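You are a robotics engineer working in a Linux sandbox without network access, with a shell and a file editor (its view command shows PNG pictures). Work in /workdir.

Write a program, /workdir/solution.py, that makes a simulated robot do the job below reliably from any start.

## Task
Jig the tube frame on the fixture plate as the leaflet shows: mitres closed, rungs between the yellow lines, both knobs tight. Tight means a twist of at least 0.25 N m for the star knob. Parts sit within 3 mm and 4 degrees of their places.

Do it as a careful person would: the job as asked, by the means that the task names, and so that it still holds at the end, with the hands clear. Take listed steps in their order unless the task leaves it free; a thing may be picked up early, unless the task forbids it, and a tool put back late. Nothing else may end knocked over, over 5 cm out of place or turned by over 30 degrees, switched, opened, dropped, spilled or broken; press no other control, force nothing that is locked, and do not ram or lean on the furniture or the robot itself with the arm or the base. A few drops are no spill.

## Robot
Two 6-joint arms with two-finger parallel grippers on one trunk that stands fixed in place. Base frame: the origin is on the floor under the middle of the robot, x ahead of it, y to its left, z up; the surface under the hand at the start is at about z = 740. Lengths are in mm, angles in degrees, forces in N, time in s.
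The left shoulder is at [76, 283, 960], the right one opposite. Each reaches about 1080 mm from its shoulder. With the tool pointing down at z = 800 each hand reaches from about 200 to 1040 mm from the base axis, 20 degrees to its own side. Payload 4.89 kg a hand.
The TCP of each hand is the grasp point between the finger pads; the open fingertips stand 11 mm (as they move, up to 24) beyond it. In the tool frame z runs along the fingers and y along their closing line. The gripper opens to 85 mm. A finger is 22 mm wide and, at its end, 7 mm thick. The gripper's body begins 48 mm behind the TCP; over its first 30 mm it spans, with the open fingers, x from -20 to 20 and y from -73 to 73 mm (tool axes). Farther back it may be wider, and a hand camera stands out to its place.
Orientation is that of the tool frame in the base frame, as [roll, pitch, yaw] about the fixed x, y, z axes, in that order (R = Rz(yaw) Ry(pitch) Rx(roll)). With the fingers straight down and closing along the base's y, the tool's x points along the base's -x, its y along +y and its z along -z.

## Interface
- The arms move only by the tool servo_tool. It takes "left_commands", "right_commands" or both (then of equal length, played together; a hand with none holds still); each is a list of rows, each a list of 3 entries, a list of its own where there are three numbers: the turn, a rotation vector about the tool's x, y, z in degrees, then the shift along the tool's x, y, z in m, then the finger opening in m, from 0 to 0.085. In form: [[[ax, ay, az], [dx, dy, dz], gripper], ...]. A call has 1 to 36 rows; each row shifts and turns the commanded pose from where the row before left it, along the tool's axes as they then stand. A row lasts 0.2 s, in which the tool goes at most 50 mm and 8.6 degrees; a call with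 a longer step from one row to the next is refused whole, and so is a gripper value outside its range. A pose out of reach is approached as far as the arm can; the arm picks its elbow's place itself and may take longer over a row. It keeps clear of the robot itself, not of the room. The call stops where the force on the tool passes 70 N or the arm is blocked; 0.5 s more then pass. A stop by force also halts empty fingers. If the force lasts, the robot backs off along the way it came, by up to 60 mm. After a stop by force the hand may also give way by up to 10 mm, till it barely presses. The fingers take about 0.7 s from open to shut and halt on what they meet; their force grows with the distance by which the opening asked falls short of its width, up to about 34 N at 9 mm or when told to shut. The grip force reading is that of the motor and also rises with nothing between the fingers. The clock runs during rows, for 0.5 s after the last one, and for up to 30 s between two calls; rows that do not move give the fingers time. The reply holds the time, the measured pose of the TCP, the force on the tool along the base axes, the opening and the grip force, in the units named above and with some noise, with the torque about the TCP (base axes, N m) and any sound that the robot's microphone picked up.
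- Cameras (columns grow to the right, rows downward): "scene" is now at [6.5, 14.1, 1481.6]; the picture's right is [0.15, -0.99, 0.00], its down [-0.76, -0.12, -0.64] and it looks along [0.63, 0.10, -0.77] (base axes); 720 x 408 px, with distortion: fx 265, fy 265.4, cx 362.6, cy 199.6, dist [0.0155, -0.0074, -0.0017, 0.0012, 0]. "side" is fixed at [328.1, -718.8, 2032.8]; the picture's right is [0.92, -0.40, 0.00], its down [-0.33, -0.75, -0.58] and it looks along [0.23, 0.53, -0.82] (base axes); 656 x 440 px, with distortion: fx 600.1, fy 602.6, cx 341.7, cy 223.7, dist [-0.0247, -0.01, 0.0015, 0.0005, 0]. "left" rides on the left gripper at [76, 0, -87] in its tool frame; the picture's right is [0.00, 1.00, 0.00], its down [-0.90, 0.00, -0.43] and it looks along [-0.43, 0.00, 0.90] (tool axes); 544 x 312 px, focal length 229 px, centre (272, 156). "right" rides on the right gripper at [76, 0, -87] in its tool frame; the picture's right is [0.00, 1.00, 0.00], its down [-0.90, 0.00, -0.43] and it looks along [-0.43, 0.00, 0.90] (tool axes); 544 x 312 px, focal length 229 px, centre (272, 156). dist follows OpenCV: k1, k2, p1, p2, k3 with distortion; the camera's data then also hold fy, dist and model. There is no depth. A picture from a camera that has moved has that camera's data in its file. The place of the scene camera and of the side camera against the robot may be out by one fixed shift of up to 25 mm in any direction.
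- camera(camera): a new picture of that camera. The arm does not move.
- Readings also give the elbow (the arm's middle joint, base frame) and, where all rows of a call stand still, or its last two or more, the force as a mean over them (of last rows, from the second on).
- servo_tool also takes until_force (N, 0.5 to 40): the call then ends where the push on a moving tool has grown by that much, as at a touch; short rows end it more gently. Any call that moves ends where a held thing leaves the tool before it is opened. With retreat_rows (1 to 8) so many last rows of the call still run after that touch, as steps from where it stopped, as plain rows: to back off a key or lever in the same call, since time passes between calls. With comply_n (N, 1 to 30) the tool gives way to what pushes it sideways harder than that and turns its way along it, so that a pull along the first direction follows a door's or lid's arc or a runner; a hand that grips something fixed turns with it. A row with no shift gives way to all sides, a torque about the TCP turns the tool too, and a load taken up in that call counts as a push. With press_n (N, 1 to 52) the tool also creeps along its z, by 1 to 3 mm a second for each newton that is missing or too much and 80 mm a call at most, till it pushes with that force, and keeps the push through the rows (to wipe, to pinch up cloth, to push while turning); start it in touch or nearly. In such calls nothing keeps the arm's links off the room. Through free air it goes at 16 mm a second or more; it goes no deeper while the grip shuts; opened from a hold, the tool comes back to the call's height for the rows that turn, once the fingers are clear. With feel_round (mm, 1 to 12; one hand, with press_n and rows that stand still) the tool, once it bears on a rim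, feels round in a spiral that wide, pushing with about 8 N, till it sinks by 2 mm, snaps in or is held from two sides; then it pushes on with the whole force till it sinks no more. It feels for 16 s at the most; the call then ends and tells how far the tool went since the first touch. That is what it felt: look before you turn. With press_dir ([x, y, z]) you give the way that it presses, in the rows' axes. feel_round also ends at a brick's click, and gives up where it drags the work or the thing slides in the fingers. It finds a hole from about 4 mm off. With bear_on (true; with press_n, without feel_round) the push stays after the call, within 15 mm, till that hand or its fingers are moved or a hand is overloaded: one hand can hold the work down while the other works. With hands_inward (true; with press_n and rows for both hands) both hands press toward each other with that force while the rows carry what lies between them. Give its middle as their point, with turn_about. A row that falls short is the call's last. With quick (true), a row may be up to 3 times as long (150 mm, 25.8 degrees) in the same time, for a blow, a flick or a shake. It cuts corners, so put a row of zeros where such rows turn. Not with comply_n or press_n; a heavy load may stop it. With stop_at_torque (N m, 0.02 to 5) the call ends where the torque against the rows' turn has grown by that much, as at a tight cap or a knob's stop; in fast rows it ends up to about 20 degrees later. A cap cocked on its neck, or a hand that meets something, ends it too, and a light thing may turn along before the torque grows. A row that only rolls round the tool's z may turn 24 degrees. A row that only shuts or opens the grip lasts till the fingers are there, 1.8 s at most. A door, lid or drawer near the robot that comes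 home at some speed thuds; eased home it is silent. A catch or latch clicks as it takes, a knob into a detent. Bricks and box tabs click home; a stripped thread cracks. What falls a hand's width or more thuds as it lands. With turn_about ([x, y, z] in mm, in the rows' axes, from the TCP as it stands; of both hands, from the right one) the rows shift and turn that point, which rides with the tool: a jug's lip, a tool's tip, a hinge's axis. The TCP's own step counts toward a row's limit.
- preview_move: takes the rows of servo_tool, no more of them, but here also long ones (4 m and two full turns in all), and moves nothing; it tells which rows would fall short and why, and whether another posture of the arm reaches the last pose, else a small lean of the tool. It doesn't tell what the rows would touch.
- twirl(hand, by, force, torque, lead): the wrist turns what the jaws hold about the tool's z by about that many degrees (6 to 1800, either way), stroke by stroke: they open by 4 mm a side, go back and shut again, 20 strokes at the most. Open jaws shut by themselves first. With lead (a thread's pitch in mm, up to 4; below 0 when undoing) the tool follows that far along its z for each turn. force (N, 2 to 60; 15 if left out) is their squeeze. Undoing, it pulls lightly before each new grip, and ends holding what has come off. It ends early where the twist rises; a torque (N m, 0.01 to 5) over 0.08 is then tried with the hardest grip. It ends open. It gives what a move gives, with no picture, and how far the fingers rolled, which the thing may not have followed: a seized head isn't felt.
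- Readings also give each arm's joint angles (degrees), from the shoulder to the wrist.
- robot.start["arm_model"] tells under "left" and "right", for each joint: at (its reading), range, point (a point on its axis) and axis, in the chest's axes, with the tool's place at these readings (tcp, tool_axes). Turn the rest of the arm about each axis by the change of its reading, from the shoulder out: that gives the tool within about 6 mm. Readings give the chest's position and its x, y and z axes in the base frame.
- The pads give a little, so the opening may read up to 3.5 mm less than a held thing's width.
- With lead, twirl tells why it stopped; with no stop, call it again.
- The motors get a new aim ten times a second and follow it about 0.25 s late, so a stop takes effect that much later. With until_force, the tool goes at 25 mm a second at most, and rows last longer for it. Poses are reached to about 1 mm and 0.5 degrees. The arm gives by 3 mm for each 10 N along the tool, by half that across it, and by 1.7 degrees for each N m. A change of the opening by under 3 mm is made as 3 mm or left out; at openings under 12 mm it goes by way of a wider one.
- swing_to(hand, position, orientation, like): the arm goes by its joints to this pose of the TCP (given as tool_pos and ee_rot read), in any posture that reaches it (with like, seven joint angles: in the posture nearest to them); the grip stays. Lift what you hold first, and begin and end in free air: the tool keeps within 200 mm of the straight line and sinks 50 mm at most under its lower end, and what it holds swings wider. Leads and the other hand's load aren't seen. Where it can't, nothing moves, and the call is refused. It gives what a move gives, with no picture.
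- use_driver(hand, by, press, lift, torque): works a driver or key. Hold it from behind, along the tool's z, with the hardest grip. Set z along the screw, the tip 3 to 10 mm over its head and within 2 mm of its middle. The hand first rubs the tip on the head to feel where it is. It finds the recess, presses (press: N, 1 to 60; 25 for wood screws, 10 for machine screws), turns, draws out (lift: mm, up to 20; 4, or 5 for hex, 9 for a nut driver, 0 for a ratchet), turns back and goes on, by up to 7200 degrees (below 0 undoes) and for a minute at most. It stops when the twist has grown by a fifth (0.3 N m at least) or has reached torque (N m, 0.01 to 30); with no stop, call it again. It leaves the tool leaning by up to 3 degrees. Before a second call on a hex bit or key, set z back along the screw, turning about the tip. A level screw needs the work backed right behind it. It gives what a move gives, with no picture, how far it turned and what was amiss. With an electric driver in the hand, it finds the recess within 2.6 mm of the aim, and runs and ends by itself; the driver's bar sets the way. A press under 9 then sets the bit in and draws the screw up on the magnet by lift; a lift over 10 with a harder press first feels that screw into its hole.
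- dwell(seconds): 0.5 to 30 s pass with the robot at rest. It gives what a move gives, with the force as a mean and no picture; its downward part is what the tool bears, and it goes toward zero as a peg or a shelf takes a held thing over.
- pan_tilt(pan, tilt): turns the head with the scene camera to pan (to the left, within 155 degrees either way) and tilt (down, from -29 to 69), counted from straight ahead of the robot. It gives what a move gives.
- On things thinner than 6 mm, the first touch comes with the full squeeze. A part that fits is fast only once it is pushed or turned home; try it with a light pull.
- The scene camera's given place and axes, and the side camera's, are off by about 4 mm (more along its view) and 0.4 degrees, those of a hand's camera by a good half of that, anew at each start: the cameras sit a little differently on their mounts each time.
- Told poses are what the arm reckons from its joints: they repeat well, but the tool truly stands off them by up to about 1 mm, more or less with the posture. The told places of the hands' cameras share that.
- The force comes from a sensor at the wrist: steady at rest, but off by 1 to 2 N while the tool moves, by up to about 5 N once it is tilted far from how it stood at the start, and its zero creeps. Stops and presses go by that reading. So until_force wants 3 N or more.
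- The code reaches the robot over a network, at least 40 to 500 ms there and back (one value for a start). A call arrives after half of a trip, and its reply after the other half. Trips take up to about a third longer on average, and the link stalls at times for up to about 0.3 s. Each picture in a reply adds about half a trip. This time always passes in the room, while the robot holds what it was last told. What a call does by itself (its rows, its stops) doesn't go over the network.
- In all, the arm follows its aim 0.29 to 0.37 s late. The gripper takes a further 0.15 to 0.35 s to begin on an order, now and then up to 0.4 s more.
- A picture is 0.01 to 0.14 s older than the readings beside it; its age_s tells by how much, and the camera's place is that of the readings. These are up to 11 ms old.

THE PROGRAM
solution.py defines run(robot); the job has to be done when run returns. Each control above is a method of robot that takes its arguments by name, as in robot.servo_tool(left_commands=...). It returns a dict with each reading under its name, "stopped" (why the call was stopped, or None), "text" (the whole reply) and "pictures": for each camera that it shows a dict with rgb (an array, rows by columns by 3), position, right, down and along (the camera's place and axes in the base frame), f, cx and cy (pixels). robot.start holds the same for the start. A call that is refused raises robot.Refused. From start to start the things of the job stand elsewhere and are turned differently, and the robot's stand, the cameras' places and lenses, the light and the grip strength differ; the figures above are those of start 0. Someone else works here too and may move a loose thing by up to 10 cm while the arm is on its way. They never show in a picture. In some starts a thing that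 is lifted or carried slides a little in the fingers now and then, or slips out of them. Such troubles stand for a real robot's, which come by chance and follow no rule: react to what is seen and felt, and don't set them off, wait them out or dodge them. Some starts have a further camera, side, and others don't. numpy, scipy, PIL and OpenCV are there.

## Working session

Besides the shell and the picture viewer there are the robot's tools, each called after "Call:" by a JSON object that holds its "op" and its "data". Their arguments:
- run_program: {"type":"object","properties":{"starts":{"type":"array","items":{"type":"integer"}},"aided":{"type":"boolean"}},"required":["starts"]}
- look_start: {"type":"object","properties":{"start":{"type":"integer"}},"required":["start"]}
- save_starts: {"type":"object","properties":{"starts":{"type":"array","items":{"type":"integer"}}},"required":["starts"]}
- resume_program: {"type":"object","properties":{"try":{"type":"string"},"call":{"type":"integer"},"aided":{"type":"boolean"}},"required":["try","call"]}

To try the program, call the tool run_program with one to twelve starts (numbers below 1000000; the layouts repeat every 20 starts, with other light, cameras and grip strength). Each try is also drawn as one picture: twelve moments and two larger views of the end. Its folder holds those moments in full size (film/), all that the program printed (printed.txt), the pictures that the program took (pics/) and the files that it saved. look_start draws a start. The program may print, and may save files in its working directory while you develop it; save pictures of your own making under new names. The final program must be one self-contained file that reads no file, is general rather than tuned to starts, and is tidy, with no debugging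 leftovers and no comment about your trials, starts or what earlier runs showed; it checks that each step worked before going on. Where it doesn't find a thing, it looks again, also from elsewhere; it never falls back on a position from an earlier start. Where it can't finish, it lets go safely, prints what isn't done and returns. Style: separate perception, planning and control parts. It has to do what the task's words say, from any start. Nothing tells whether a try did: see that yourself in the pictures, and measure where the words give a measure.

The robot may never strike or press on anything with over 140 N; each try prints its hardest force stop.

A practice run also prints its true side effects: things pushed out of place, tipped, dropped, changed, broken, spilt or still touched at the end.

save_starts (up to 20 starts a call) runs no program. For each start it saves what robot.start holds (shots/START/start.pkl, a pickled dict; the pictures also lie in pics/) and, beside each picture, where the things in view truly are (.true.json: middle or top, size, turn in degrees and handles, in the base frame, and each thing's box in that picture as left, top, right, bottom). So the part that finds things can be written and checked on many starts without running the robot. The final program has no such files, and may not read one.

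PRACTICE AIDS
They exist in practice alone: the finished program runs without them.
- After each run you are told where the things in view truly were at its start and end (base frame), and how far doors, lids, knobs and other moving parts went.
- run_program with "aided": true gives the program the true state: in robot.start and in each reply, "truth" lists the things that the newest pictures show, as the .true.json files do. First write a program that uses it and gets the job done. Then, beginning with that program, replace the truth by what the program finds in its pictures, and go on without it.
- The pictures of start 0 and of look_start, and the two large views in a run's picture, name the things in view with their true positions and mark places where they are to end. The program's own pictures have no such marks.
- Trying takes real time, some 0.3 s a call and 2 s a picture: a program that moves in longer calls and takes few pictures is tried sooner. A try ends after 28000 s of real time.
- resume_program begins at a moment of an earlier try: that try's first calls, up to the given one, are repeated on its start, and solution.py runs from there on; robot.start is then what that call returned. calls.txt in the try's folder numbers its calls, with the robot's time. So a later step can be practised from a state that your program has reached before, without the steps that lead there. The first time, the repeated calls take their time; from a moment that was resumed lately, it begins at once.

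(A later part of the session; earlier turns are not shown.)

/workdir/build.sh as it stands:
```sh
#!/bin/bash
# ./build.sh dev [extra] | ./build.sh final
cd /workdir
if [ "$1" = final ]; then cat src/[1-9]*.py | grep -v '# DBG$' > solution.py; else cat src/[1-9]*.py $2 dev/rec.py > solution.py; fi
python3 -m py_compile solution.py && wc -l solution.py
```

```bash
cd /workdir && cat src/4_planning.py
```

```text
# =============================================================================
# Planning: reach, clearance, grasps and routes
# =============================================================================

# A grasp's tool is where the hand goes, held is where it is on the part once the pads have squared that up.
# A leg takes a part to a target pose: into its place or, without a place, onto the table.
Grip = namedtuple("Grip", "width depth steepest seating other")
Grasp = namedtuple("Grasp", "tool held width opening cost seats")
Leg = namedtuple("Leg", "part hand grasp target place cost")
Drag = namedtuple("Drag", "part hand tool offset cost")


def from_either_end(*offsets):
    return [(sign * offset, 0, yaw) for offset in offsets for sign, yaw in ((-1, 0), (1, 180))]


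# Holds are (x, y, yaw) on the part, best first. From a seating hold the camera sees the part's holes, or looks
# straight down on its end.
GRIPS = {
    STOP: Grip(24, 17, 24, [(28, 0, 0), (0, 28, 90), (34, 0, 0), (0, 34, 90)],
               [(30, 0, 180), (0, 30, 270), (42, 0, 0), (0, 42, 90), (42, 0, 180), (0, 42, 270)]),
    LONG: Grip(25, 20, 0, from_either_end(66), from_either_end(0, 30, -30, -60)),
    SHORT: Grip(25, 14, 0, from_either_end(-4), from_either_end(22, -22, 42, -42)),
    RUNG: Grip(25, 16, 0, from_either_end(-19), from_either_end(0, 20, 40, -40)),
    BAR: Grip(26, 10, 16, from_either_end(5, 18), from_either_end(-15, 35, -35, 55)),
    KNOB: Grip(39, 15, 0, [(0, 0, yaw) for yaw in range(0, 360, 30)], [])}

# Ways into the fit, as (x, y, z, tilt) of the part's underside from its place. A long tube or a rung goes in with
# one end first and is pushed toward that end, which makes room for the other. A short tube slides in from
# outside over the stops, so that its mitres centre it.
WAYS_IN = {
    STOP: [(0, 0, 14, 0)],
    LONG: [(-3, -3, 32, 2), (-3, -3, 20, 2), (0.6, -3, 20, 2), (0.6, -3, 13, 0), (0, -3, 13, 0)],
    SHORT: [(0, 4, 30, 0), (0, 4, 22.5, 0), (0, -0.3, 22.5, 0)],
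    RUNG: [(-3, 0, 34, 4.5), (-3, 0, 25, 4.5), (0.8, 0, 25, 4.5), (0.8, 0, 19, 0), (0, 0, 19, 0)],
    BAR: [(0, 0, 25, 0)],
    KNOB: [(0, 0, 13, 0)]}

# How far across its place a tube is pushed once it is down: a long one out against the stops, a short one in,
# which closes its mitres.
SNUG = {LONG: 4.0, SHORT: -1.2}

# How a fallen part can be set down on its way back to upright. The first ones end upright: a tube or bar that lay
# on its side is let go so far over that it tips the rest of the way.
UPRIGHT = [np.eye(4)]
TIPPING = [turn(X, 33), turn(X, -33)]
ON_SIDE = [turn(X, 90), turn(X, -90)]
ON_BACK = [turn(X, 180)]
RESTS = {STOP: (UPRIGHT, [turn(X, 90), turn(Y, -90)], ON_BACK),
         KNOB: (UPRIGHT, [turn(X, 90) @ turn(Z, yaw) for yaw in range(0, 360, 30)], ON_BACK),
         LONG: (TIPPING, ON_SIDE), SHORT: (TIPPING, ON_SIDE), BAR: (TIPPING, ON_SIDE), RUNG: ([],)}

# Where a part is aimed, from its measured place, at each try to seat it.
NUDGES = ((0, 0), (0, 0), (0.8, 0), (-0.8, 0), (0, 0.8), (0, -0.8))

# How the shut fingers may stand on a part that they drag, as (pitch, spin, yaw), the plainest first.
FINGERTIP_LEANS = list(product((0, 16, 32, 42, 51, 59), (0, 90, -90, 140, -140), (0, 20, -20, 45, -45, 90, -90)))

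# Costs of an easy grasp and of a risky one, such as one where a finger reaches only a few mm down the part's side.
EASY, RISKY = 8.0, 20.0
LEAST_BITE = 5.0

LOOK_HEIGHT = 75.0
STEEPEST_LEAN = 60.0
FARTHEST_ACROSS = 300.0
CARRY_GAP = 14.0
CARRY_DROOP = 0.1


class Kinematics:
    """Reach and wrist roll of one arm, from the joint model that the robot gives."""

    def __init__(self, start, hand):
        model = start["arm_model"][hand]
        points, axes = np.array(model["point"]), np.array(model["axis"])
        across = unit(axes[1])
        self.base = points[0] + start["chest position"]
        self.span = sum(np.linalg.norm(np.cross(points[b] - points[a], across)) for a, b in ((1, 3), (3, 4)))
        self.offset = (points[5] - points[0]) @ across
        self.link = abs((points[6] - points[5]) @ axes[5])
        self.tool = abs((np.array(model["tcp"]) - points[5]) @ axes[6])

    def wrist(self, pose):
        """The wrist's distance from the shoulder, the angle of the last joint and the height of the forearm's end."""
        wrist = pose[:3, 3] - self.tool * pose[:3, 2] - self.base
        bearing = np.arctan2(wrist[1], wrist[0]) - np.arcsin(np.clip(self.offset / np.hypot(*wrist[:2]), -1, 1))
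        across = np.array([-np.sin(bearing), np.cos(bearing), 0])
        axis = unit(np.cross(pose[:3, 2], across))
        return (np.linalg.norm(wrist - self.link * axis - self.offset * across),
                np.degrees(np.arctan2(axis @ pose[:3, 1], -axis @ pose[:3, 0])),
                self.base[2] + wrist[2] - self.link * axis[2] - TABLE_Z)

    def slack(self, pose):
        """How far the pose is from the arm's limits, in mm of stretch; negative out of reach."""
        stretch, roll, height = self.wrist(pose)
        return min(stretch - 230, self.span - 7 - stretch, 2 * (170 - abs(roll)), 2 * (height - 130))

    def within_reach(self, pose):
        """The pose, drawn toward the shoulder as far as that is needed."""
        while self.wrist(pose)[0] > self.span - 9:
            pose = shift(*(5 * unit((self.base - pose[:3, 3]) * (1, 1, 0.2)))) @ pose
        return pose

    def line(self, start, goal, step, angle=8.2):
        """Poses on a straight line that swing about the vertical the way the wrist allows."""
        change = goal[:3, :3] @ start[:3, :3].T
        swing = np.degrees(np.arctan2(change[1, 0] - change[0, 1], change[0, 0] + change[1, 1]))
        lean = Rotation.from_matrix(turn(Z, -swing)[:3, :3] @ change).as_rotvec(degrees=True)
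        travel = goal[:3, 3] - start[:3, 3]

        def at(share):
            pose = turn(Z, share * swing) @ turn(lean, share) @ start
            pose[:3, 3] = start[:3, 3] + share * travel
            return pose

        rolls = [self.wrist(at(share))[1] for share in np.linspace(0, 1, 5)]
        if np.abs(np.diff(rolls)).max() > 180:
            swing -= np.copysign(360, swing)
        count = int(max(np.linalg.norm(travel) / step, np.hypot(swing, np.linalg.norm(lean)) / angle)) + 1
        return [at(share) for share in np.arange(1, count + 1) / count]


@lru_cache(maxsize=None)
def grasps_of(shape):
    """The ways to grip a part, cheapest first. Poses are the tool's in the part's frame."""
    grip, grasps = GRIPS[shape], []
    for rank, (x, y, yaw) in enumerate(grip.seating + grip.other):
        for pitch in (0, 8, -8, 16, 24, 32, 40):
            depth = grip.depth - 11 * abs(np.sin(np.radians(pitch)))
            lead = 0.35 * depth * np.tan(np.radians(pitch))
            tip = apply(flat_pose(x, y, -depth, yaw), (lead, 0, 0))
            held = hand_pose(tip, yaw, pitch) @ shift(z=-tip_reach(grip.width))
            own = shape.solids.distance(apply(held, hand_skin(grip.width + 8))).min()
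            if own < 2.5:
                continue
            seats = rank < len(grip.seating) and abs(pitch) <= grip.steepest
            for roll in (0, 5, -5, 10, -10):
                lift = 22 * abs(np.sin(np.radians(roll)))
                tool = hand_pose(tip + lift * Z, yaw, pitch, roll) @ shift(z=-tip_reach(grip.width))
                bite = grip.depth - lift - grip.width / 2 * abs(np.sin(np.radians(roll)))
                cost = rank // 2 * (shape is not KNOB) + abs(pitch) / 5 + abs(roll) * grip.depth / 20
                cost += RISKY if bite < LEAST_BITE else 0
                for spare, price in ((18, 0), (12, 1), (7, 3)):
                    grasps.append(Grasp(tool, held, grip.width, grip.width + spare, cost + price, seats and not roll))
    return sorted(grasps, key=lambda grasp: grasp.cost)


@lru_cache(maxsize=None)
def turning_grasps_of(shape):
    """The ways to grip a part that lies on its side or its back."""
    width, pitches, middle = GRIPS[shape].width, range(-180, 180, 15), -shape.depth / 2
    if shape is KNOB:
        holds = [(hand_pose((0, 0, middle), yaw, pitch) @ shift(aside, 0, beyond), width, price)
                 for yaw, pitch in product(range(0, 360, 30), pitches)
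                 for aside, beyond, price in ((0, 6, 0), (0, -2, 2), (7, -2, 4), (-7, -2, 4))]
        holds += [(hand_pose((0, 0, -shape.depth - 5), yaw, pitch) @ shift(z=2), 20, 5)
                  for yaw, pitch in product(range(0, 360, 30), pitches)]
        holds += [(hand_pose(shape.middle, yaw, 90) @ turn(Z, end) @ shift(z=4), shape.height, 6)
                  for yaw, end in product(range(0, 360, 15), (90, -90))]
    elif shape is STOP:
        holds = [(hand_pose((x, y, middle), yaw + end, pitch) @ shift(z=beyond), width, price)
                 for x, y, yaw in ((32, 0, 0), (0, 32, 90), (48, 0, 0), (0, 48, 90))
                 for end, pitch in product((0, 180), pitches) for beyond, price in ((6, 0), (-2, 2))]
    else:
        height = shape.outline[:, 1].max() + middle - 8
        holds = [(rolled(shape, roll) @ hand_pose((x, y, height), yaw), shape.depth, 0)
                 for roll in (90, -90) for x, y, yaw in from_either_end(0, 25, -25)]
    grasps = []
    for tip, width, price in holds:
        tool = tip @ shift(z=-tip_reach(width))
        if shape.solids.distance(apply(tool, hand_skin(width + 8))).min() > 1.5:
            for spare, extra in ((18, 0), (10, 2)):
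                grasps.append(Grasp(tool, tool, width, width + spare, price + extra, False))
    return grasps


def backed_off(tool):
    """The pose from which the hand looks at what it grips with the tool's pose."""
    return raised(tool @ shift(z=-30), LOOK_HEIGHT - 30)


def way_in(shape, target):
    """The part's poses on its way into the fit."""
    underside = shift(z=-shape.height)
    return [target @ shift(x, y, z) @ underside @ turn(Y, tilt) @ inverse(underside)
            for x, y, z, tilt in WAYS_IN[shape]]


def fingertips_on(point, yaw, pitch, spin):
    """The tool pose that sets the lowest spot of the shut fingertips on the point; spin is about the tool's axis."""
    pose = hand_pose(point, yaw, pitch) @ turn(Z, spin)
    corners = np.c_[rectangle(11, 7.5), np.full(4, tip_reach(0))]
    heights = corners @ pose[2, :3]
    return pose @ shift(*-corners[heights < heights.min() + 0.5].mean(axis=0))


def carried_skin(shape, in_hand):
    """Points on a held part in the tool frame, with room for its ends to droop."""
    lever = np.linalg.norm(shape.skin[:, :2] - inverse(in_hand)[:2, 3], axis=1)
    return apply(in_hand, np.vstack([shape.skin, shape.skin - np.outer(CARRY_DROOP * lever, Z)]))


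class Planner:
    """Chooses parts, hands, grasps and routes."""

    def __init__(self, bench, kinematics):
        self.bench, self.kinematics = bench, kinematics
        self.failures = Counter()

    def note_failure(self, leg):
        """Make the leg's hand and hold dearer, so that another one gets its turn."""
        self.failures[leg.part.shape, leg.hand, leg.grasp.held.tobytes()] += 1

    def strain(self, hand, tool):
        """A price for working near the arm's limits; None where the tool can't come down on this pose."""
        if tilt_of(tool) < 180 - STEEPEST_LEAN or SIDE[hand] * tool[1, 3] < -FARTHEST_ACROSS:
            return None
        slack = min(self.kinematics[hand].slack(pose) for pose in (tool, backed_off(tool)))
        return None if slack < 0 else 3 * np.exp(-slack / 15) + (self.kinematics[hand].wrist(tool)[1] / 300) ** 2

    def has_room(self, tool, openings, part, margin):
        """Whether the hand keeps clear of the table and of all things but the part."""
        points = np.vstack([apply(tool, hand_skin(opening)) for opening in openings])
        return points[:, 2].min() > TABLE_Z + 0.8 and self.bench.clearance(points, part) > margin

    def picks(self, part, pose, grasps, margin=3.0):
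        """Each (cost, hand, grasp) that can take the part at this pose; a wide opening is used where room is ample."""
        taken = set()
        for grasp in grasps:
            if id(grasp.tool) in taken:
                continue
            tool = pose @ grasp.tool
            strains = {hand: self.strain(hand, tool) for hand in HANDS}
            if any(strain is not None for strain in strains.values()):
                ample = margin + max(grasp.opening - grasp.width - 10, 0) / 2.5
                if self.has_room(tool, (grasp.opening, grasp.width), part, ample):
                    taken.add(id(grasp.tool))
                    for hand, strain in strains.items():
                        if strain is not None:
                            failures = self.failures[part.shape, hand, grasp.held.tobytes()]
                            yield grasp.cost + strain + 2 * failures, hand, grasp

    def put_cost(self, part, hand, tool, width):
        """The price of letting the part go with the tool at this pose; None where that can't be done."""
        strain = self.strain(hand, tool)
        return strain if strain is not None and self.has_room(tool, (width + 8,), part, 1.5) else None

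    def can_seat(self, leg, in_hand):
        """Whether the part can still be seated as it lies in the fingers; a knob has to turn about the tool's axis."""
        if leg.part.shape is KNOB:
            middle = apply(in_hand, KNOB.middle)
            if np.hypot(*middle[:2]) > 2.5 or tilt_of(in_hand @ leg.grasp.held) > 3:
                return False
        return self.put_cost(leg.part, leg.hand, leg.target @ inverse(in_hand), leg.grasp.width) is not None

    def direct(self, part, pose, place):
        """The best leg that takes the part from this pose to its place, or None."""
        best = None
        for cost, hand, grasp in self.picks(part, pose, [grasp for grasp in grasps_of(part.shape) if grasp.seats]):
            if best and grasp.cost >= best.cost:
                break
            for target in self.bench.targets(place):
                extra = self.put_cost(part, hand, target @ grasp.held, grasp.width)
                if extra is not None and (best is None or cost + extra < best.cost):
                    best = Leg(part, hand, grasp, target, place, cost + extra)
        return best

    def free_spots(self, part, rest=np.eye(4)):
        """Poses for the part on the free table before the plate, nearest to the middle first."""
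        shape = part.shape
        lying = rest @ shift(*-shape.middle)
        height = TABLE_Z - apply(lying, shape.corners)[:, 2].min()
        for y in (0, -90, 90, -180, 180, -270, 270):
            for yaw in np.arange(0, 360 / (shape.turns if tilt_of(rest) == 0 else 1), 30):
                pose = flat_pose(self.bench.plate[0, 3] - 215, y, height, yaw) @ lying
                if self.bench.clearance(apply(pose, shape.skin), part) > 22:
                    yield pose

    def staged(self, part, place):
        """The best leg that sets the part down where a second leg can take it to its place, or None."""
        picks = sorted(self.picks(part, part.pose, grasps_of(part.shape)), key=lambda pick: pick[0])
        best, tried = None, 0
        for spot in self.free_spots(part) if picks else ():
            onward = self.direct(part, spot, place)
            for cost, hand, grasp in picks if onward else ():
                if best and cost + onward.cost >= best.cost:
                    break
                extra = self.put_cost(part, hand, spot @ grasp.held, grasp.width)
                if extra is not None and (best is None or cost + extra + onward.cost < best.cost):
                    best = Leg(part, hand, grasp, spot, None, cost + extra + onward.cost)
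            tried += best is not None
            if tried > 8:
                break
        return best

    def turning_legs(self, part, pose, picks, rests):
        """The best leg to each of some free spots where the part would rest in these ways, the cheapest first."""
        def lean(tool):
            return (180 - tilt_of(tool)) ** 2 / 300

        legs = []
        for spot in [spot for rest in rests for spot in islice(self.free_spots(part, rest), 12)]:
            options = [Leg(part, hand, grasp, spot, None, cost + lean(pose @ grasp.tool) + lean(spot @ grasp.held))
                       for cost, hand, grasp in picks]
            for leg in sorted(options, key=lambda leg: leg.cost):
                tool = raised(spot, 3 * (rests is TIPPING)) @ leg.grasp.held
                extra = self.put_cost(part, leg.hand, tool, leg.grasp.width)
                if extra is not None:
                    legs.append(leg._replace(cost=leg.cost + extra))
                    break
        return sorted(legs, key=lambda leg: leg.cost)

    def righting(self, part, pose=None, most_legs=3):
        """The first of the fewest legs that stand a fallen part upright again, or None."""
        pose = part.pose if pose is None else pose
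        picks = list(self.picks(part, pose, turning_grasps_of(part.shape), margin=1.5))
        if not picks:
            return None
        upright, *between = RESTS[part.shape]
        finishing = self.turning_legs(part, pose, picks, upright)
        if finishing or most_legs == 1:
            return next(iter(finishing), None)
        halfway = [leg for rests in between for leg in self.turning_legs(part, pose, picks, rests)[:3]]
        for count, leg in product(range(1, most_legs), halfway):
            if self.righting(part, leg.target, count):
                return leg
        return None

    def resting_spot(self, part, hand, in_hand, width):
        """A free spot where the hand can set down what it holds, or None."""
        return next((spot for spot in self.free_spots(part)
                     if self.put_cost(part, hand, raised(spot, 8) @ inverse(in_hand), width) is not None), None)

    def drag(self, part, limits=(EASY, RISKY, np.inf)):
        """A slide under the fingertips to where the part has a grasp below the first limit that can be met, or None."""
        def can_press(hand, tool):
            return self.strain(hand, tool) is not None and self.has_room(tool, (0,), part, 3.0)

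        skin = apply(part.pose, part.shape.skin)
        room = min(self.bench.clearance(skin, part) - 1, 8)
        grasps = grasps_of(part.shape) if tilt_of(part.pose) < 45 else turning_grasps_of(part.shape)
        top = skin[np.argmin(np.linalg.norm(skin - (part.middle + 40 * Z), axis=1))]
        tools = [fingertips_on(top, yaw, pitch, spin) for pitch, spin, yaw in FINGERTIP_LEANS]
        presses = [(hand, tool) for tool, hand in product(tools, HANDS) if can_press(hand, tool)]
        slides = product(limits, (40, 80, 120, 180), yaw_of(part.pose) + np.arange(0, 360, 45))
        for limit, distance, yaw in slides if presses else ():
            moves = [shift(*step * heading(yaw)) for step in range(20, distance + 1, 20)]
            if any(self.bench.clearance(apply(move, skin), part) < room for move in moves):
                continue
            if not self.bench.is_inside(apply(moves[-1], part.middle)):
                continue
            if not any(cost < limit for cost, _, _ in self.picks(part, moves[-1] @ part.pose, grasps)):
                continue
            for hand, tool in presses:
                if all(can_press(hand, move @ tool) for move in moves):
                    return Drag(part, hand, tool, distance * heading(yaw), distance)
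        return None

    def clearing(self, part):
        """A step that takes a stray part off the plate, or None."""
        place = next(place for place in self.bench.open_places() if place.shape is part.shape)
        return self.staged(part, place) or self.righting(part) or self.drag(part)

    def next_step(self, place):
        """The next leg or drag toward filling the place, or None. Fallen parts are cleared first."""
        for part in self.bench.strays():
            if part.shape is not place.shape and (step := self.clearing(part)):
                return step
        loose = self.bench.loose(place.shape)
        plans = (lambda part: self.direct(part, part.pose, place), lambda part: self.staged(part, place))
        for parts, more in (([part for part in loose if not part.on_table], (self.righting, self.drag)), (loose, ())):
            for plan in plans + more:
                steps = [step for step in map(plan, parts) if step]
                if steps:
                    best = min(steps, key=lambda step: step.cost)
                    is_risky = best.part.on_table and best.cost > RISKY
                    return is_risky and self.drag(best.part, (EASY, 0.7 * RISKY)) or best
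        return next(filter(None, map(self.drag, loose)), None)

    def lift_needed(self, pose, points, floor, part):
        """How far the pose has to be raised to keep the points over the floor and clear of all things."""
        points = apply(pose, points)
        lift = max(0.0, floor - points[:, 2].min())
        while (lack := CARRY_GAP - self.bench.clearance(points + lift * Z, part)) > 0:
            lift += max(lack, 4.0)
        return lift

    def ways(self, hand, start, goal):
        """Each (price, corners) of a way: straight, nearer to the shoulder or farther from it, or by an easy pose."""
        base = self.kinematics[hand].base
        yield 0, [start, goal]
        for detour in (90, 200, -120):
            drawn = [shift(*detour * unit((base - end[:3, 3]) * (1, 1, 0))) @ end for end in (start, goal)]
            yield abs(detour) / 4, [start, *drawn, goal]
        easy = hand_pose((base[0] + 500, 0.7 * base[1], max(start[2, 3], goal[2, 3])), 0)
        yield 100, [start, easy, goal]

    def route(self, hand, start, goal, opening, part=None, in_hand=None):
        """Waypoints that keep just clear of the things below, so that a slip ends in a short fall; or None."""
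        kinematics, points = self.kinematics[hand], hand_skin(round(opening))
        floor = TABLE_Z + 60
        if part is not None:
            skin = carried_skin(part.shape, in_hand)
            points, floor = np.vstack([points, skin]), TABLE_Z + 22 - 0.7 * CARRY_DROOP * part.shape.radius
        routes = []
        for price, corners in self.ways(hand, start, goal):
            poses = [start] + [pose for a, b in zip(corners, corners[1:]) for pose in kinematics.line(a, b, 22)]
            lifts = np.array([self.lift_needed(pose, points, floor, part) for pose in poses])
            apart = np.abs(np.subtract.outer(np.arange(len(poses)), np.arange(len(poses))))
            lifts = (lifts - 12 * np.maximum(apart - 1, 0)).max(axis=1)
            poses = [kinematics.within_reach(raised(pose, lift)) for pose, lift in zip(poses, lifts)]
            if all(kinematics.slack(pose) > -4 and self.bench.clearance(apply(pose, points), part) > CARRY_GAP / 2
                   for pose in poses[1:]):
                routes.append((lifts.max() + price, poses + [goal]))
                if lifts.max() < 110:
                    break
        return min(routes, key=lambda route: route[0])[1] if routes else None
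```

```bash
cd /workdir && cat src/5_control.py src/6_job.py
```

```text
# =============================================================================
# Control: one arm with its gripper and camera
# =============================================================================

MAX_ROWS = 36
FULL_OPENING = 85.0
KNOB_TORQUE = 0.45
KNOB_LEAD = 1.5


class Trouble(Exception):
    """A step didn't work out; the job looks again and tries anew."""


class Stuck(Exception):
    """The job can't go on."""


class Arm:
    """Moves one arm by absolute poses, and keeps its latest readings and what it holds."""

    def __init__(self, robot, hand):
        self.robot, self.hand = robot, hand
        self.kinematics = Kinematics(robot.start, hand)
        self.mount, self.wood = np.zeros(7), None
        self.part = self.in_hand = self.grip_width = None
        self.opening = FULL_OPENING
        self._read(robot.start)
        self.command = self.pose

    def _read(self, reply):
        self.pose = shift(*reply[self.hand + "_tool_pos"])
        self.pose[:3, :3] = Rotation.from_euler("xyz", reply[self.hand + "_ee_rot"], degrees=True).as_matrix()
        self.width, self.stopped = reply[self.hand + "_width"], reply["stopped"]
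        self.force, self.torque, self.text = np.array(reply[self.hand + "_force"]), np.array(reply[self.hand + "_wrist_torque"]), reply["text"]  # DBG
        if self.stopped:
            self.command = self.pose
        if self.part:
            self.part.pose = self.pose @ self.in_hand
            if "left the tool" in (self.stopped or "") or self.width < self.grip_width - 7:
                name, self.part = self.part.shape.name, None
                raise Trouble(f"the {name} has left the fingers")

    def play(self, poses, **guard):
        """Send one row for each pose. Returns whether the guard ended them; any other stop is a trouble."""
        for first in range(0, len(poses), MAX_ROWS):
            rows, command = [], self.command
            for pose in poses[first:first + MAX_ROWS]:
                twist = pose_twist(inverse(command) @ pose).round(5)
                rows.append([twist[3:].tolist(), (twist[:3] / 1000).tolist(), self.opening / 1000])
                command = pose
            reply = self.robot.servo_tool(**{self.hand + "_commands": rows}, **guard)
            self.command = command
            self._read(reply)
            if self.stopped and not guard:
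                raise Trouble(self.stopped)
            if self.stopped:
                return True
        return False

    def move(self, *goals, step=45.0, rest=0, **guard):
        """Go through the goals on straight lines, then stand still for some rows."""
        poses = [self.command]
        for goal in goals:
            poses += self.kinematics.line(poses[-1], goal, step)
        return self.play(poses[1:] + poses[-1:] * rest, **guard)

    def arrive(self, *goals, step=45.0):
        """Go through the goals and see that the last one is reached; on a long way small errors add up."""
        self.move(*goals, step=step, rest=1)
        for _ in range(2):
            error = pose_twist(inverse(self.pose) @ goals[-1])
            if np.linalg.norm(error[:3]) < 5 and np.linalg.norm(error[3:]) < 2.5:
                return
            print("    short", error)  # DBG
            self.command = self.pose
            self.move(goals[-1], rest=1, until_force=15)
        self.command = self.pose
        raise Trouble("the arm has fallen short")

    def settle(self, goal):
        """Go to the goal, then take out the error that the readings show, in the arm's smallest steps."""
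        self.move(goal, step=20, rest=1)
        for gain in (1.0, 0.9, 0.75, 0.65):
            along = np.round((goal - self.pose)[:3, 3] * 0.95 * gain)
            about = np.round(pose_twist(goal @ inverse(self.pose))[3:] * 1.7 * gain) / 2
            if along.any() or about.any():
                print("    settle by", (goal - self.pose)[:3, 3], pose_twist(goal @ inverse(self.pose))[3:])  # DBG
                point = self.command[:3, 3]
                self.move(shift(*(point + along)) @ turn(about, 1.0) @ shift(*-point) @ self.command, rest=1)
        print("    settle", (goal - self.pose)[:3, 3], pose_twist(goal @ inverse(self.pose))[3:])  # DBG

    def push(self, offset, force, step=4.0):
        """Shift by the offset until the force is met. Returns whether it was met."""
        return self.move(shift(*offset) @ self.command, step=step, until_force=force)

    def feel_for_hole(self):
        """Feel round under a light push; then turn the held part back to how it stood."""
        before = self.part.pose
        self.play([self.command] * 2, press_n=8, feel_round=2)
        self.command = self.pose
        self.move(shift(*(self.part.pose - before)[:3, 3]) @ before @ inverse(self.in_hand), until_force=12)

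    def wipe(self, offset, force):
        """Shift by the offset while pressing straight down."""
        down = inverse(self.command)[:3, :3] @ -Z
        self.move(shift(*offset) @ self.command, step=6, press_n=force, press_dir=down.tolist())
        self.command = self.pose

    def rise(self, height):
        self.move(self.kinematics.within_reach(raised(self.command, height)), rest=1)

    def set_opening(self, opening):
        self.opening = opening
        self.play([self.command])

    def release(self, leaning=False):
        """Open the fingers a little and draw them back; a leaning part is eased down on the lower finger."""
        self.part = None
        self.set_opening(self.grip_width + (4 if leaning else 9))
        clear = self.kinematics.within_reach(backed_off(self.command))
        self.move(self.command @ shift(z=-30), clear, step=6 if leaning else 45, rest=1)

    def start_thread(self):
        """Give the held knob a short turn on its stud. Returns whether it then withstands a light pull."""
        self.move(raised(self.command, -0.7) @ turn(Z, 32), rest=1, stop_at_torque=KNOB_TORQUE)
        down, height = self.command, self.pose[2, 3]
        self.move(raised(down, 5), rest=2)
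        print("    pull %.1f" % (self.pose[2, 3] - height), self.force)  # DBG
        if self.pose[2, 3] - height > 1.5:
            return False
        self.move(raised(down, 1))
        return True

    def screw_down(self):
        """Turn the knob on with a full grip. Returns whether the twist has reached the tightening torque."""
        slid = self.in_hand[2, 3] + GRIPS[KNOB].depth - tip_reach(self.grip_width)
        print("    slid %.1f" % slid)  # DBG
        self.part = None
        if slid > 2:
            self.set_opening(self.grip_width + 9)
            self.move(self.command @ shift(z=slid))
        for _ in range(5):
            self._read(self.robot.twirl(hand=self.hand, by=1800, lead=KNOB_LEAD, torque=KNOB_TORQUE))
            self.command, self.opening = self.pose, self.width
            print('    twirl', self.pose[:3, 3], self.text.split('fingers rolled')[-1].replace('\n', ' '))  # DBG
            if self.stopped:
                return "torque asked" in self.stopped
        return False

    def look(self):
        reply = self.robot.camera(camera=self.hand)
        if self.hand + "_tool_pos" in reply:
            self._read(reply)
        view = View(reply["pictures"][self.hand], self.pose, self.width, self.wood)
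        view.correct(self.mount)
        self.wood = view.wood
        return view


# =============================================================================
# The job
# =============================================================================

# Viewpoints of the left camera as (x, y, z, yaw, pitch) from what it looks at; the right one's are mirrored.
PLATE_VIEWS = ((-60, 40, 310, 0, -8), (-40, 130, 220, -80, 0), (-190, 60, 170, 0, 15), (-60, -10, 230, 80, -15))
TABLE_VIEWS = ((110, 120, 300, 0, 0), (60, 330, 320, -90, -12), (40, 520, 320, -90, -12), (-170, 330, 320, 0, -12),
               (140, 380, 320, 0, -5))
SPARE_VIEWS = ((-260, 60, 300, 0, -12), (-260, 460, 300, 0, -12), (-20, 480, 300, 60, -5), (60, 220, 280, 0, 8))
CLOSE_VIEWS = ((-40, 0, 290, 0, -8), (-150, 0, 230, 0, 12), (-30, 110, 240, -75, 5), (-30, -90, 240, 70, 0))
HEAD_TURNS = ((0, 45), (30, 45), (-30, 45))
MOST_STEPS = 80
MOST_FAILURES_IN_A_ROW = 10


class Job:
    """Runs the steps, checks each of them, and looks again where one has failed."""

    def __init__(self, robot):
        self.robot = robot
        self.arms = {hand: Arm(robot, hand) for hand in HANDS}
        self.bench = Bench()
        self.planner = Planner(self.bench, {hand: arm.kinematics for hand, arm in self.arms.items()})
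        self.step, self.failures, self.searched, self.frame_checked = None, 0, False, False

    # ----- Getting about

    def travel(self, arm, goal):
        route = self.planner.route(arm.hand, arm.command, goal, max(arm.width, arm.opening), arm.part, arm.in_hand)
        if route is None:
            raise Trouble("there is no free way")
        arm.arrive(*(route if arm.part else route[::2] + route[-2:]), step=26 if arm.part else 49)

    def park(self, arm):
        rest = hand_pose((350, SIDE[arm.hand] * 680, 1060), 0)
        if np.linalg.norm((arm.pose - rest)[:3, 3]) > 10:
            arm.opening = FULL_OPENING
            self.travel(arm, rest)

    def use(self, hand):
        """The arm of this hand, with the other one out of its way."""
        for arm in self.arms.values():
            if arm.hand != hand:
                self.park(arm)
        return self.arms[hand]

    # ----- Looking

    def tour(self, hand, centre, viewpoints):
        """A picture from each of the viewpoints that the hand can get to."""
        arm, side, views = self.use(hand), SIDE[hand], []
        arm.opening = FULL_OPENING
        for x, y, z, yaw, pitch in viewpoints:
            pose = arm.kinematics.within_reach(camera_pose(centre + (x, side * y, z), side * yaw, pitch))
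            try:
                self.travel(arm, pose)
            except Trouble as trouble:
                print(f"On the way to a viewpoint: {trouble}.")
            else:
                views.append(arm.look())
        if not views:
            raise Trouble("no viewpoint can be reached")
        return views

    def find_plate(self):
        """The plate's pose: roughly from the head, turned elsewhere if need be, then from a hand."""
        for head in (None,) + HEAD_TURNS:
            if head:
                self.robot.pan_tilt(pan=head[0], tilt=head[1])
            plate = guess_plate([View(self.robot.camera(camera="scene")["pictures"]["scene"])], (700, 0), 500)
            if plate is not None:
                plate = measure_plate(self.tour(HANDS[0], plate[:3, 3], PLATE_VIEWS[:1]), plate[:3, 3])
            if plate is not None:
                return plate
        raise Stuck("the fixture plate isn't in sight")

    def survey(self):
        """Calibrate the hand cameras on the plate, and find the leaflet and the parts."""
        for arm in self.arms.values():
            self.park(arm)
        plate, views = self.find_plate(), []
        for hand, arm in self.arms.items():
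            close = self.tour(hand, plate[:3, 3], PLATE_VIEWS)
            if len(close) < 3:
                raise Trouble("there are too few views of the plate")
            arm.mount, plate = calibrate(close, plate)
            print(hand, arm.mount, plate[:3, 3])  # DBG
            views += close + self.tour(hand, plate[:3, 3], TABLE_VIEWS)
        leaflet = find_leaflet(views, plate)
        for hand in HANDS:
            if leaflet is None:
                leaflet = find_leaflet(views + self.tour(hand, plate[:3, 3], SPARE_VIEWS), plate)
        self.bench.furnish(plate, leaflet)
        find_missing_parts(self.bench, views, apply(plate, (50, 0, 0)), 580, fallen=False)
        if any(map(self.bench.missing, PART_SHAPES)):
            self.search()

    def review(self, hand, point, lost=None, reach=220):
        """Look closely around a point and bring the bench up to date there; a lost part is sought afresh."""
        self.bench.lose(lost)
        centre = np.r_[point[:2], TABLE_Z]
        if SIDE[hand] * centre[1] < -170:
            hand = next(other for other in HANDS if other != hand)
        update_bench(self.bench, self.tour(hand, centre, CLOSE_VIEWS), centre, reach)

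    def search(self):
        """Look over the whole table and bring the bench up to date."""
        centre = self.bench.plate[:3, 3]
        for hand in HANDS:
            views = self.tour(hand, centre, PLATE_VIEWS[:2] + TABLE_VIEWS + SPARE_VIEWS)
            update_bench(self.bench, views, centre + (0, SIDE[hand] * 280, 0), 460)
        self.searched = True

    # ----- Handling

    def take(self, arm, leg):
        """Measure the part from just above it, grip it and see that it is in the fingers."""
        part, grasp = leg.part, leg.grasp
        arm.opening = grasp.opening
        self.travel(arm, backed_off(part.pose @ grasp.tool))
        fit = refit(part.shape, part.pose, [arm.look()], self.bench.solids(part))
        print("    confirm", pose_twist(inverse(part.pose) @ fit.pose)[[0, 1, 5]], "s%.2f w%.2f n%d" % fit[1:])  # DBG
        if is_sure(part.shape, fit):
            part.pose = fit.pose
        elif part.on_table or fit.support < 0.45:
            raise Trouble(f"the {part.shape.name} isn't where it was")
        tool = part.pose @ grasp.tool
        above = tool @ shift(z=-30)
        if not self.planner.has_room(tool, (grasp.opening,), part, 1.0):
            raise Trouble("there is no room for the fingers")
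        arm.move(above, rest=1)
        try:
            if arm.move(tool @ inverse(arm.pose) @ arm.command, step=5, until_force=6):
                print("    met", pose_twist(inverse(tool) @ arm.pose), arm.force, arm.torque)  # DBG
                if (inverse(tool) @ arm.pose)[2, 3] < -3:
                    raise Trouble("the fingers met something")
                arm.move(raised(arm.command, 2))
            arm.set_opening(0)
            print("    closed w%.1f" % arm.width, arm.force, arm.torque, pose_twist(inverse(tool) @ arm.pose))  # DBG
            if abs(arm.width - grasp.width) > 4:
                raise Trouble("the grip missed")
            view = arm.look()
            fits = [fit_held(part.shape, inverse(hold), view) for hold in (grasp.held, grasp.tool)]
            for fit in fits[:1]: print("    held0", pose_twist(inverse(arm.pose) @ fit.pose @ grasp.held), "s%.2f w%.2f n%d" % fit[1:])  # DBG
            stands_out = part.on_table or part.shape is not KNOB
            if stands_out and max(fit.support for fit in fits) < 0.5:
                raise Trouble(f"the {part.shape.name} isn't held as planned")
        except Trouble:
            arm.set_opening(grasp.opening)
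            arm.move(above)
            raise
        arm.part, arm.in_hand, arm.grip_width = part, inverse(grasp.held), grasp.width

    def aim(self, arm, leg):
        """Hover over the place and measure part and plate in one picture. Returns the target as seen there."""
        shape = leg.part.shape
        tool = leg.target @ inverse(arm.in_hand)
        droop = leg.target[2, 3] - shape.height - apply(tool, carried_skin(shape, arm.in_hand))[:, 2].min()
        ahead = -unit(tool[:3, 0] * (1, 1, 0)) * (35 if shape.tone == "steel" else 0)
        self.travel(arm, arm.kinematics.within_reach(shift(*ahead) @ raised(tool, WAYS_IN[shape][0][2] + 8 + droop)))
        view = arm.look()
        fit = fit_held(shape, arm.in_hand, view)
        print("    held1", pose_twist(inverse(view.tool) @ fit.pose @ leg.grasp.held), "s%.2f w%.2f n%d" % fit[1:], "w%.1f" % arm.width, arm.force, arm.torque)  # DBG
        if not is_sure(shape, fit):
            raise Trouble(f"the {shape.name} has shifted in the fingers")
        arm.in_hand, leg.part.pose = inverse(view.tool) @ fit.pose, fit.pose
        if not self.planner.can_seat(leg, arm.in_hand):
            raise Trouble(f"the {shape.name} needs a new grip")
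        plate = register_plate(view, self.bench.plate, self.bench.solids_of_parts().grown(1.0))
        print("    plate", pose_twist(inverse(self.bench.plate) @ plate.pose), "s%.2f w%.2f n%d" % plate[1:])  # DBG
        return plate.pose @ inverse(self.bench.plate) @ leg.target if is_sure(PLATE, plate) else leg.target

    def lower(self, arm, target):
        """Bring the held part into its fit by touch. Returns whether it has gone down all the way."""
        shape, hold = arm.part.shape, inverse(arm.in_hand)
        first, *others = [pose @ hold for pose in way_in(shape, target)]
        arm.move(raised(first, 8), step=20)
        arm.settle(first)
        lag = arm.command @ inverse(first)
        if others and arm.move(*[lag @ pose for pose in others], step=2, until_force=12):
            print("    way in blocked", pose_twist(inverse(target) @ arm.part.pose), arm.force, arm.torque)  # DBG
            return False

        def gap():
            return (arm.pose - target @ hold)[2, 3]

        arm.push(-(gap() + 4) * Z, 5, step=2)
        print("    stop gap %.1f" % gap(), pose_twist(inverse(target) @ arm.part.pose), arm.force, arm.torque)  # DBG
        if 2.5 < gap() < WAYS_IN[shape][0][2] - 5.5 and shape in (BAR, STOP):
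            arm.push(-(gap() + 4) * Z, 14, step=2)
            print("    again gap %.1f" % gap(), pose_twist(inverse(target) @ arm.part.pose), arm.force, arm.torque)  # DBG
        if gap() > 2.5 and shape in (BAR, STOP):
            arm.feel_for_hole()
            print('    feel', [l for l in arm.text.split('\n') if not l.startswith(('left', 'right', 'chest', 'head', 'clock'))])  # DBG
            arm.push(-(gap() + 4) * Z, 5, step=2)
            print("    stop gap %.1f" % gap(), pose_twist(inverse(target) @ arm.part.pose), arm.force, arm.torque)  # DBG
        return gap() < 12 and arm.start_thread() if shape is KNOB else gap() < 2.5

    def seat(self, arm, leg):
        """Put the held part into its place, aiming afresh each time that it catches."""
        shape = leg.part.shape
        for nudge in NUDGES:
            target = self.aim(arm, leg)
            if self.lower(arm, target @ shift(*nudge)):
                if shape in SNUG:
                    across = SNUG[shape] - (inverse(target) @ leg.part.pose)[1, 3]
                    arm.push(across * target[:3, 1] + 0.6 * Z, 4, step=1)
                    print("    snug", pose_twist(inverse(target) @ leg.part.pose), arm.force, arm.torque)  # DBG
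                return
        raise Trouble(f"the {shape.name} doesn't go in")

    def set_down(self, arm, spot):
        """Stand the held part on the table by touch and let it go."""
        part = arm.part
        self.travel(arm, raised(spot, 20) @ inverse(arm.in_hand))
        arm.push(-26 * Z, 5)
        arm.release(leaning=5 < tilt_of(spot) < 45)
        part.pose = spot

    def transfer(self, arm, leg):
        """Take a part to a spot on the table or to its place, and see that it stays there."""
        part = leg.part
        self.take(arm, leg)
        if leg.place is None:
            self.set_down(arm, leg.target)
            if tilt_of(leg.target) > 5:
                self.review(arm.hand, part.middle, part)
            return
        if not (self.bench.on_stud(part, leg.place) and arm.start_thread()):
            self.seat(arm, leg)
        if part.shape is KNOB:
            part.tight = arm.screw_down()
            arm.rise(LOOK_HEIGHT)
        else:
            arm.release()
        part.pose, view = leg.target, arm.look()
        tie_to_plate(self.bench, view)
        fit = fit_known(self.bench, part, [view])
        print("    seated", pose_twist(inverse(part.pose) @ fit.pose)[[0, 1, 5]], "s%.2f w%.2f n%d" % fit[1:])  # DBG
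        if fit.support > 0.55:
            part.pose = fit.pose
            self.bench.note_seated()
        if part.place is None:
            raise Trouble("it needs a closer look")

    def drag(self, arm, drag):
        """Slide a part over the table under the fingertips, and find it again."""
        arm.opening = 0
        self.travel(arm, raised(drag.tool, 25))
        if not arm.push(-31 * Z, 4) or (arm.pose - drag.tool)[2, 3] > 6:
            raise Trouble(f"the {drag.part.shape.name} isn't under the fingertips")
        start = arm.pose
        arm.wipe(drag.offset, 5)
        drag.part.pose = shift(*(arm.pose - start)[:2, 3]) @ drag.part.pose
        arm.rise(LOOK_HEIGHT)
        self.review(arm.hand, drag.part.middle)

    def let_go(self, arm):
        """Set down what the hand still holds, and take the hand up and away."""
        try:
            spot = arm.part and self.planner.resting_spot(arm.part, arm.hand, arm.in_hand, arm.grip_width)
            if spot is not None:
                self.set_down(arm, spot)
        except Trouble as trouble:
            print(f"While setting it down: {trouble}.")
        if arm.part:
            arm.push((TABLE_Z - apply(arm.part.pose, arm.part.shape.corners)[:, 2].min()) * Z, 5)
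            arm.release()
        if arm.pose[2, 3] < TABLE_Z + 160:
            arm.rise(TABLE_Z + 170 - arm.pose[2, 3])

    # ----- The steps in their order

    def recover(self):
        """After a step that has failed: free the hand, and look where the part was last known to be."""
        arm, part = self.arms[self.step.hand], self.step.part
        self.let_go(arm)
        self.review(arm.hand, part.middle, None if part.tight else part)
        self.step, self.searched, self.frame_checked = None, False, False
        if self.failures % 4 == 0:
            self.search()

    def advance(self, place):
        """Do one step toward filling the place."""
        if self.bench.missing(place.shape) and not self.searched:
            self.search()
        step = self.planner.next_step(place)
        if step is None:
            self.search()
            step = self.planner.next_step(place)
        if step is None:
            raise Stuck(f"no {place.shape.name} can be found and gripped")
        arm, self.step = self.use(step.hand), step
        print("[%d] %s: %s" % (self.robot.n, place.name, step.hand), ("direct" if step.place else "stage") + " cost %.1f" % step.cost if isinstance(step, Leg) else "drag %s" % step.offset, step.part.middle.round())  # DBG
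        (self.transfer if isinstance(step, Leg) else self.drag)(arm, step)
        self.step = None
        if step.part.place:
            self.failures = 0

    def work(self):
        """Fill the places in the leaflet's order. The frame is checked as a whole before it is clamped, and after."""
        for _ in range(MOST_STEPS):
            try:
                if self.bench.plate is None:
                    self.survey()
                if self.step:
                    self.recover()
                places = self.bench.open_places()
                frame_is_laid = all(place.shape in (BAR, KNOB) for place in places)
                if frame_is_laid and not self.frame_checked:
                    self.review(HANDS[1], self.bench.plate[:3, 3], reach=180)
                    self.frame_checked = True
                elif not places or self.failures >= MOST_FAILURES_IN_A_ROW:
                    return
                else:
                    self.frame_checked = frame_is_laid and len(places) > 1
                    self.advance(places[0])
            except (Trouble, self.robot.Refused) as trouble:
                print(f"Looking again, as {trouble}.")
                print("  TROUBLE", self.robot.n, self.step and (self.step.part.shape.name, self.step.part.middle.round()))  # DBG
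                self.failures += 1
                if isinstance(self.step, Leg):
                    self.planner.note_failure(self.step)

    def withdraw(self):
        """Leave both hands empty and clear of the table."""
        for arm, action in product(self.arms.values(), (self.let_go, self.park)):
            try:
                action(arm)
            except (Trouble, self.robot.Refused) as trouble:
                print(f"While withdrawing: {trouble}.")


def run(robot):
    job = Job(robot)
    try:
        job.work()
    except Stuck as reason:
        print(f"Stopped, as {reason}.")
    except Exception as error:
        print(f"Stopped by an unforeseen error: {error!r}")
        import traceback; print(traceback.format_exc())  # DBG
    job.withdraw()
    undone = [place.name for place in job.bench.open_places()]
    print("Not done: " + ", ".join(undone) if undone else "The frame is jigged and both knobs are tight.")
```

```bash
cd /workdir && ./build.sh dev && ls && ls -d runs/* 2>/dev/null | tail -5; sed -n 1,60p t32.py 2>/dev/null || sed -n 1,60p dev/t32.py; cat lg.sh
```

```text
2059 solution.py
__pycache__
build.sh
dev
lay.py
lg.sh
pics
runs
shots
solution.py
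src
src_v1
src_v2
src_v3
src_v4
start0
runs/041_start204
runs/042_start204
runs/043_start201
runs/044_start135
runs/044_start136
# moved parts: can the planner still get them?  t32.py moves seed runs...
from t7 import *
import pickle
N,seed=int(sys.argv[1]),int(sys.argv[2]); rng=np.random.default_rng(seed); fails=[]; tot=Counter(); bad=Counter(); kinds=Counter()
def solve(P,b,part,place):
    steps=[]
    for _ in range(5):
        s=P.next_step(place)
        if s is None: return steps+['NONE']
        if isinstance(s,Drag): part.pose=shift(*s.offset)@part.pose; steps.append('drag')
        elif s.place is None: part.pose=s.target; steps.append('stage')
        else: return steps+['direct']
    return steps+['LOOP']
for run in sys.argv[3:]:
    D=load(run); K={h:Kinematics(D['start'],h) for h in HANDS}; st=D['states'][min(k for k,s in D['states'].items() if len(s['parts'])==14)]; st=dict(st,parts=[(a,p,None) for a,p,_ in st['parts']])
    for i in range(14):
        for _ in range(N):
            b=bench_from(st); part=b.parts[i]; sh=part.shape
            old=part.pose; c=part.middle
            for _ in range(50):
                part.pose=shift(*(c+rng.uniform(30,100)*heading(rng.uniform(0,360))))@turn(Z,rng.uniform(-12,12))@shift(*-c)@old
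                if b.clearance(apply(part.pose,sh.skin),part)>4: break
            else: continue
            places=[p for p in PLACES if p.shape is sh]; place=places[-1]
            for q in PLACES[:PLACES.index(place)]:
                p=next(p for p in b.loose(q.shape) if p is not part); p.pose=b.targets(q)[0]; p.place=q
            moved=part.pose; t=time.time(); steps=solve(Planner(b,K),b,part,place); tot[sh.name]+=1; kinds[' '.join(steps)]+=1
            if steps[-1]!='direct':
                bad[sh.name]+=1; part.pose=moved
                print(run,sh.name,c.round()[:2],'->',part.middle.round()[:2],'yaw %.0f'%yaw_of(moved),'leaflet %.0f'%b.leaflet.distance(apply(moved,sh.skin)).min(),steps,'%.0fs'%(time.time()-t),flush=True)
                fails.append((run,dict(plate=st['plate'],leaflet=st['leaflet'],parts=[(p.shape.name,p.pose,p.place and p.place.name) for p in b.parts]),i))
print(dict(bad),dict(tot),dict(kinds)); pickle.dump(fails,open(f'/tmp/fails{seed}.pkl','wb'))
#!/bin/bash
for r in "$@"; do echo "=== $r"; grep -v "^    \(confirm\|closed\|held0\|held1\|plate\|settle\|stop gap\|snug\|seated\|twirl\)\|^     check\|^\[\|  found\|^right\|^left\|torque asked\|    pull 0\|    pull -0\|    slid\|on purpose\|TROUBLE" runs/$r/log.txt; done
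```

```bash
cd /workdir/dev && nproc && R=$(ls ../runs | grep '^035\|^039' | tr '\n' ' '); echo $R; set -- $R; (timeout 550 python3 t32.py 1 77 $1 $2 $3 $4 $5 > /tmp/t32a.txt 2>&1 &) ; (timeout 550 python3 t32.py 1 78 $6 $7 $8 $9 ${10} > /tmp/t32b.txt 2>&1 &); (timeout 550 python3 t32.py 1 79 ${11} ${12} ${13} ${14} ${15} > /tmp/t32c.txt 2>&1 &); timeout 550 python3 t32.py 1 80 ${16} ${17} ${18} ${19} ${20} > /tmp/t32d.txt 2>&1; sleep 20; cat /tmp/t32?.txt
```

```text
2
035_start100 035_start101 035_start102 035_start103 035_start104 035_start105 035_start106 035_start107 035_start108 035_start109 039_start130 039_start131 039_start132 039_start133 039_start134 039_start135 039_start136 039_start137 039_start138 039_start139
Traceback (most recent call last):
  File "/workdir/dev/t32.py", line 2, in <module>
    from t7 import *
  File "/workdir/dev/t7.py", line 2, in <module>
    from off import *
  File "/workdir/dev/off.py", line 19, in <module>
    NAMES={STOP:'corner stop',LONG:'long mitred tube',SHORT:'short mitred tube',RUNG:'square-cut rung',BAR:'red clamp bar',KNOB:'star knob'}
           ^^^^
NameError: name 'STOP' is not defined
Traceback (most recent call last):
  File "/workdir/dev/t32.py", line 2, in <module>
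    from t7 import *
  File "/workdir/dev/t7.py", line 2, in <module>
    from off import *
  File "/workdir/dev/off.py", line 19, in <module>
    NAMES={STOP:'corner stop',LONG:'long mitred tube',SHORT:'short mitred tube',RUNG:'square-cut rung',BAR:'red clamp bar',KNOB:'star knob'}
           ^^^^
NameError: name 'STOP' is not defined
Traceback (most recent call last):
  File "/workdir/dev/t32.py", line 2, in <module>
    from t7 import *
  File "/workdir/dev/t7.py", line 2, in <module>
    from off import *
  File "/workdir/dev/off.py", line 19, in <module>
    NAMES={STOP:'corner stop',LONG:'long mitred tube',SHORT:'short mitred tube',RUNG:'square-cut rung',BAR:'red clamp bar',KNOB:'star knob'}
           ^^^^
NameError: name 'STOP' is not defined
Traceback (most recent call last):
  File "/workdir/dev/t32.py", line 2, in <module>
    from t7 import *
  File "/workdir/dev/t7.py", line 2, in <module>
    from off import *
  File "/workdir/dev/off.py", line 19, in <module>
    NAMES={STOP:'corner stop',LONG:'long mitred tube',SHORT:'short mitred tube',RUNG:'square-cut rung',BAR:'red clamp bar',KNOB:'star knob'}
           ^^^^
NameError: name 'STOP' is not defined
```

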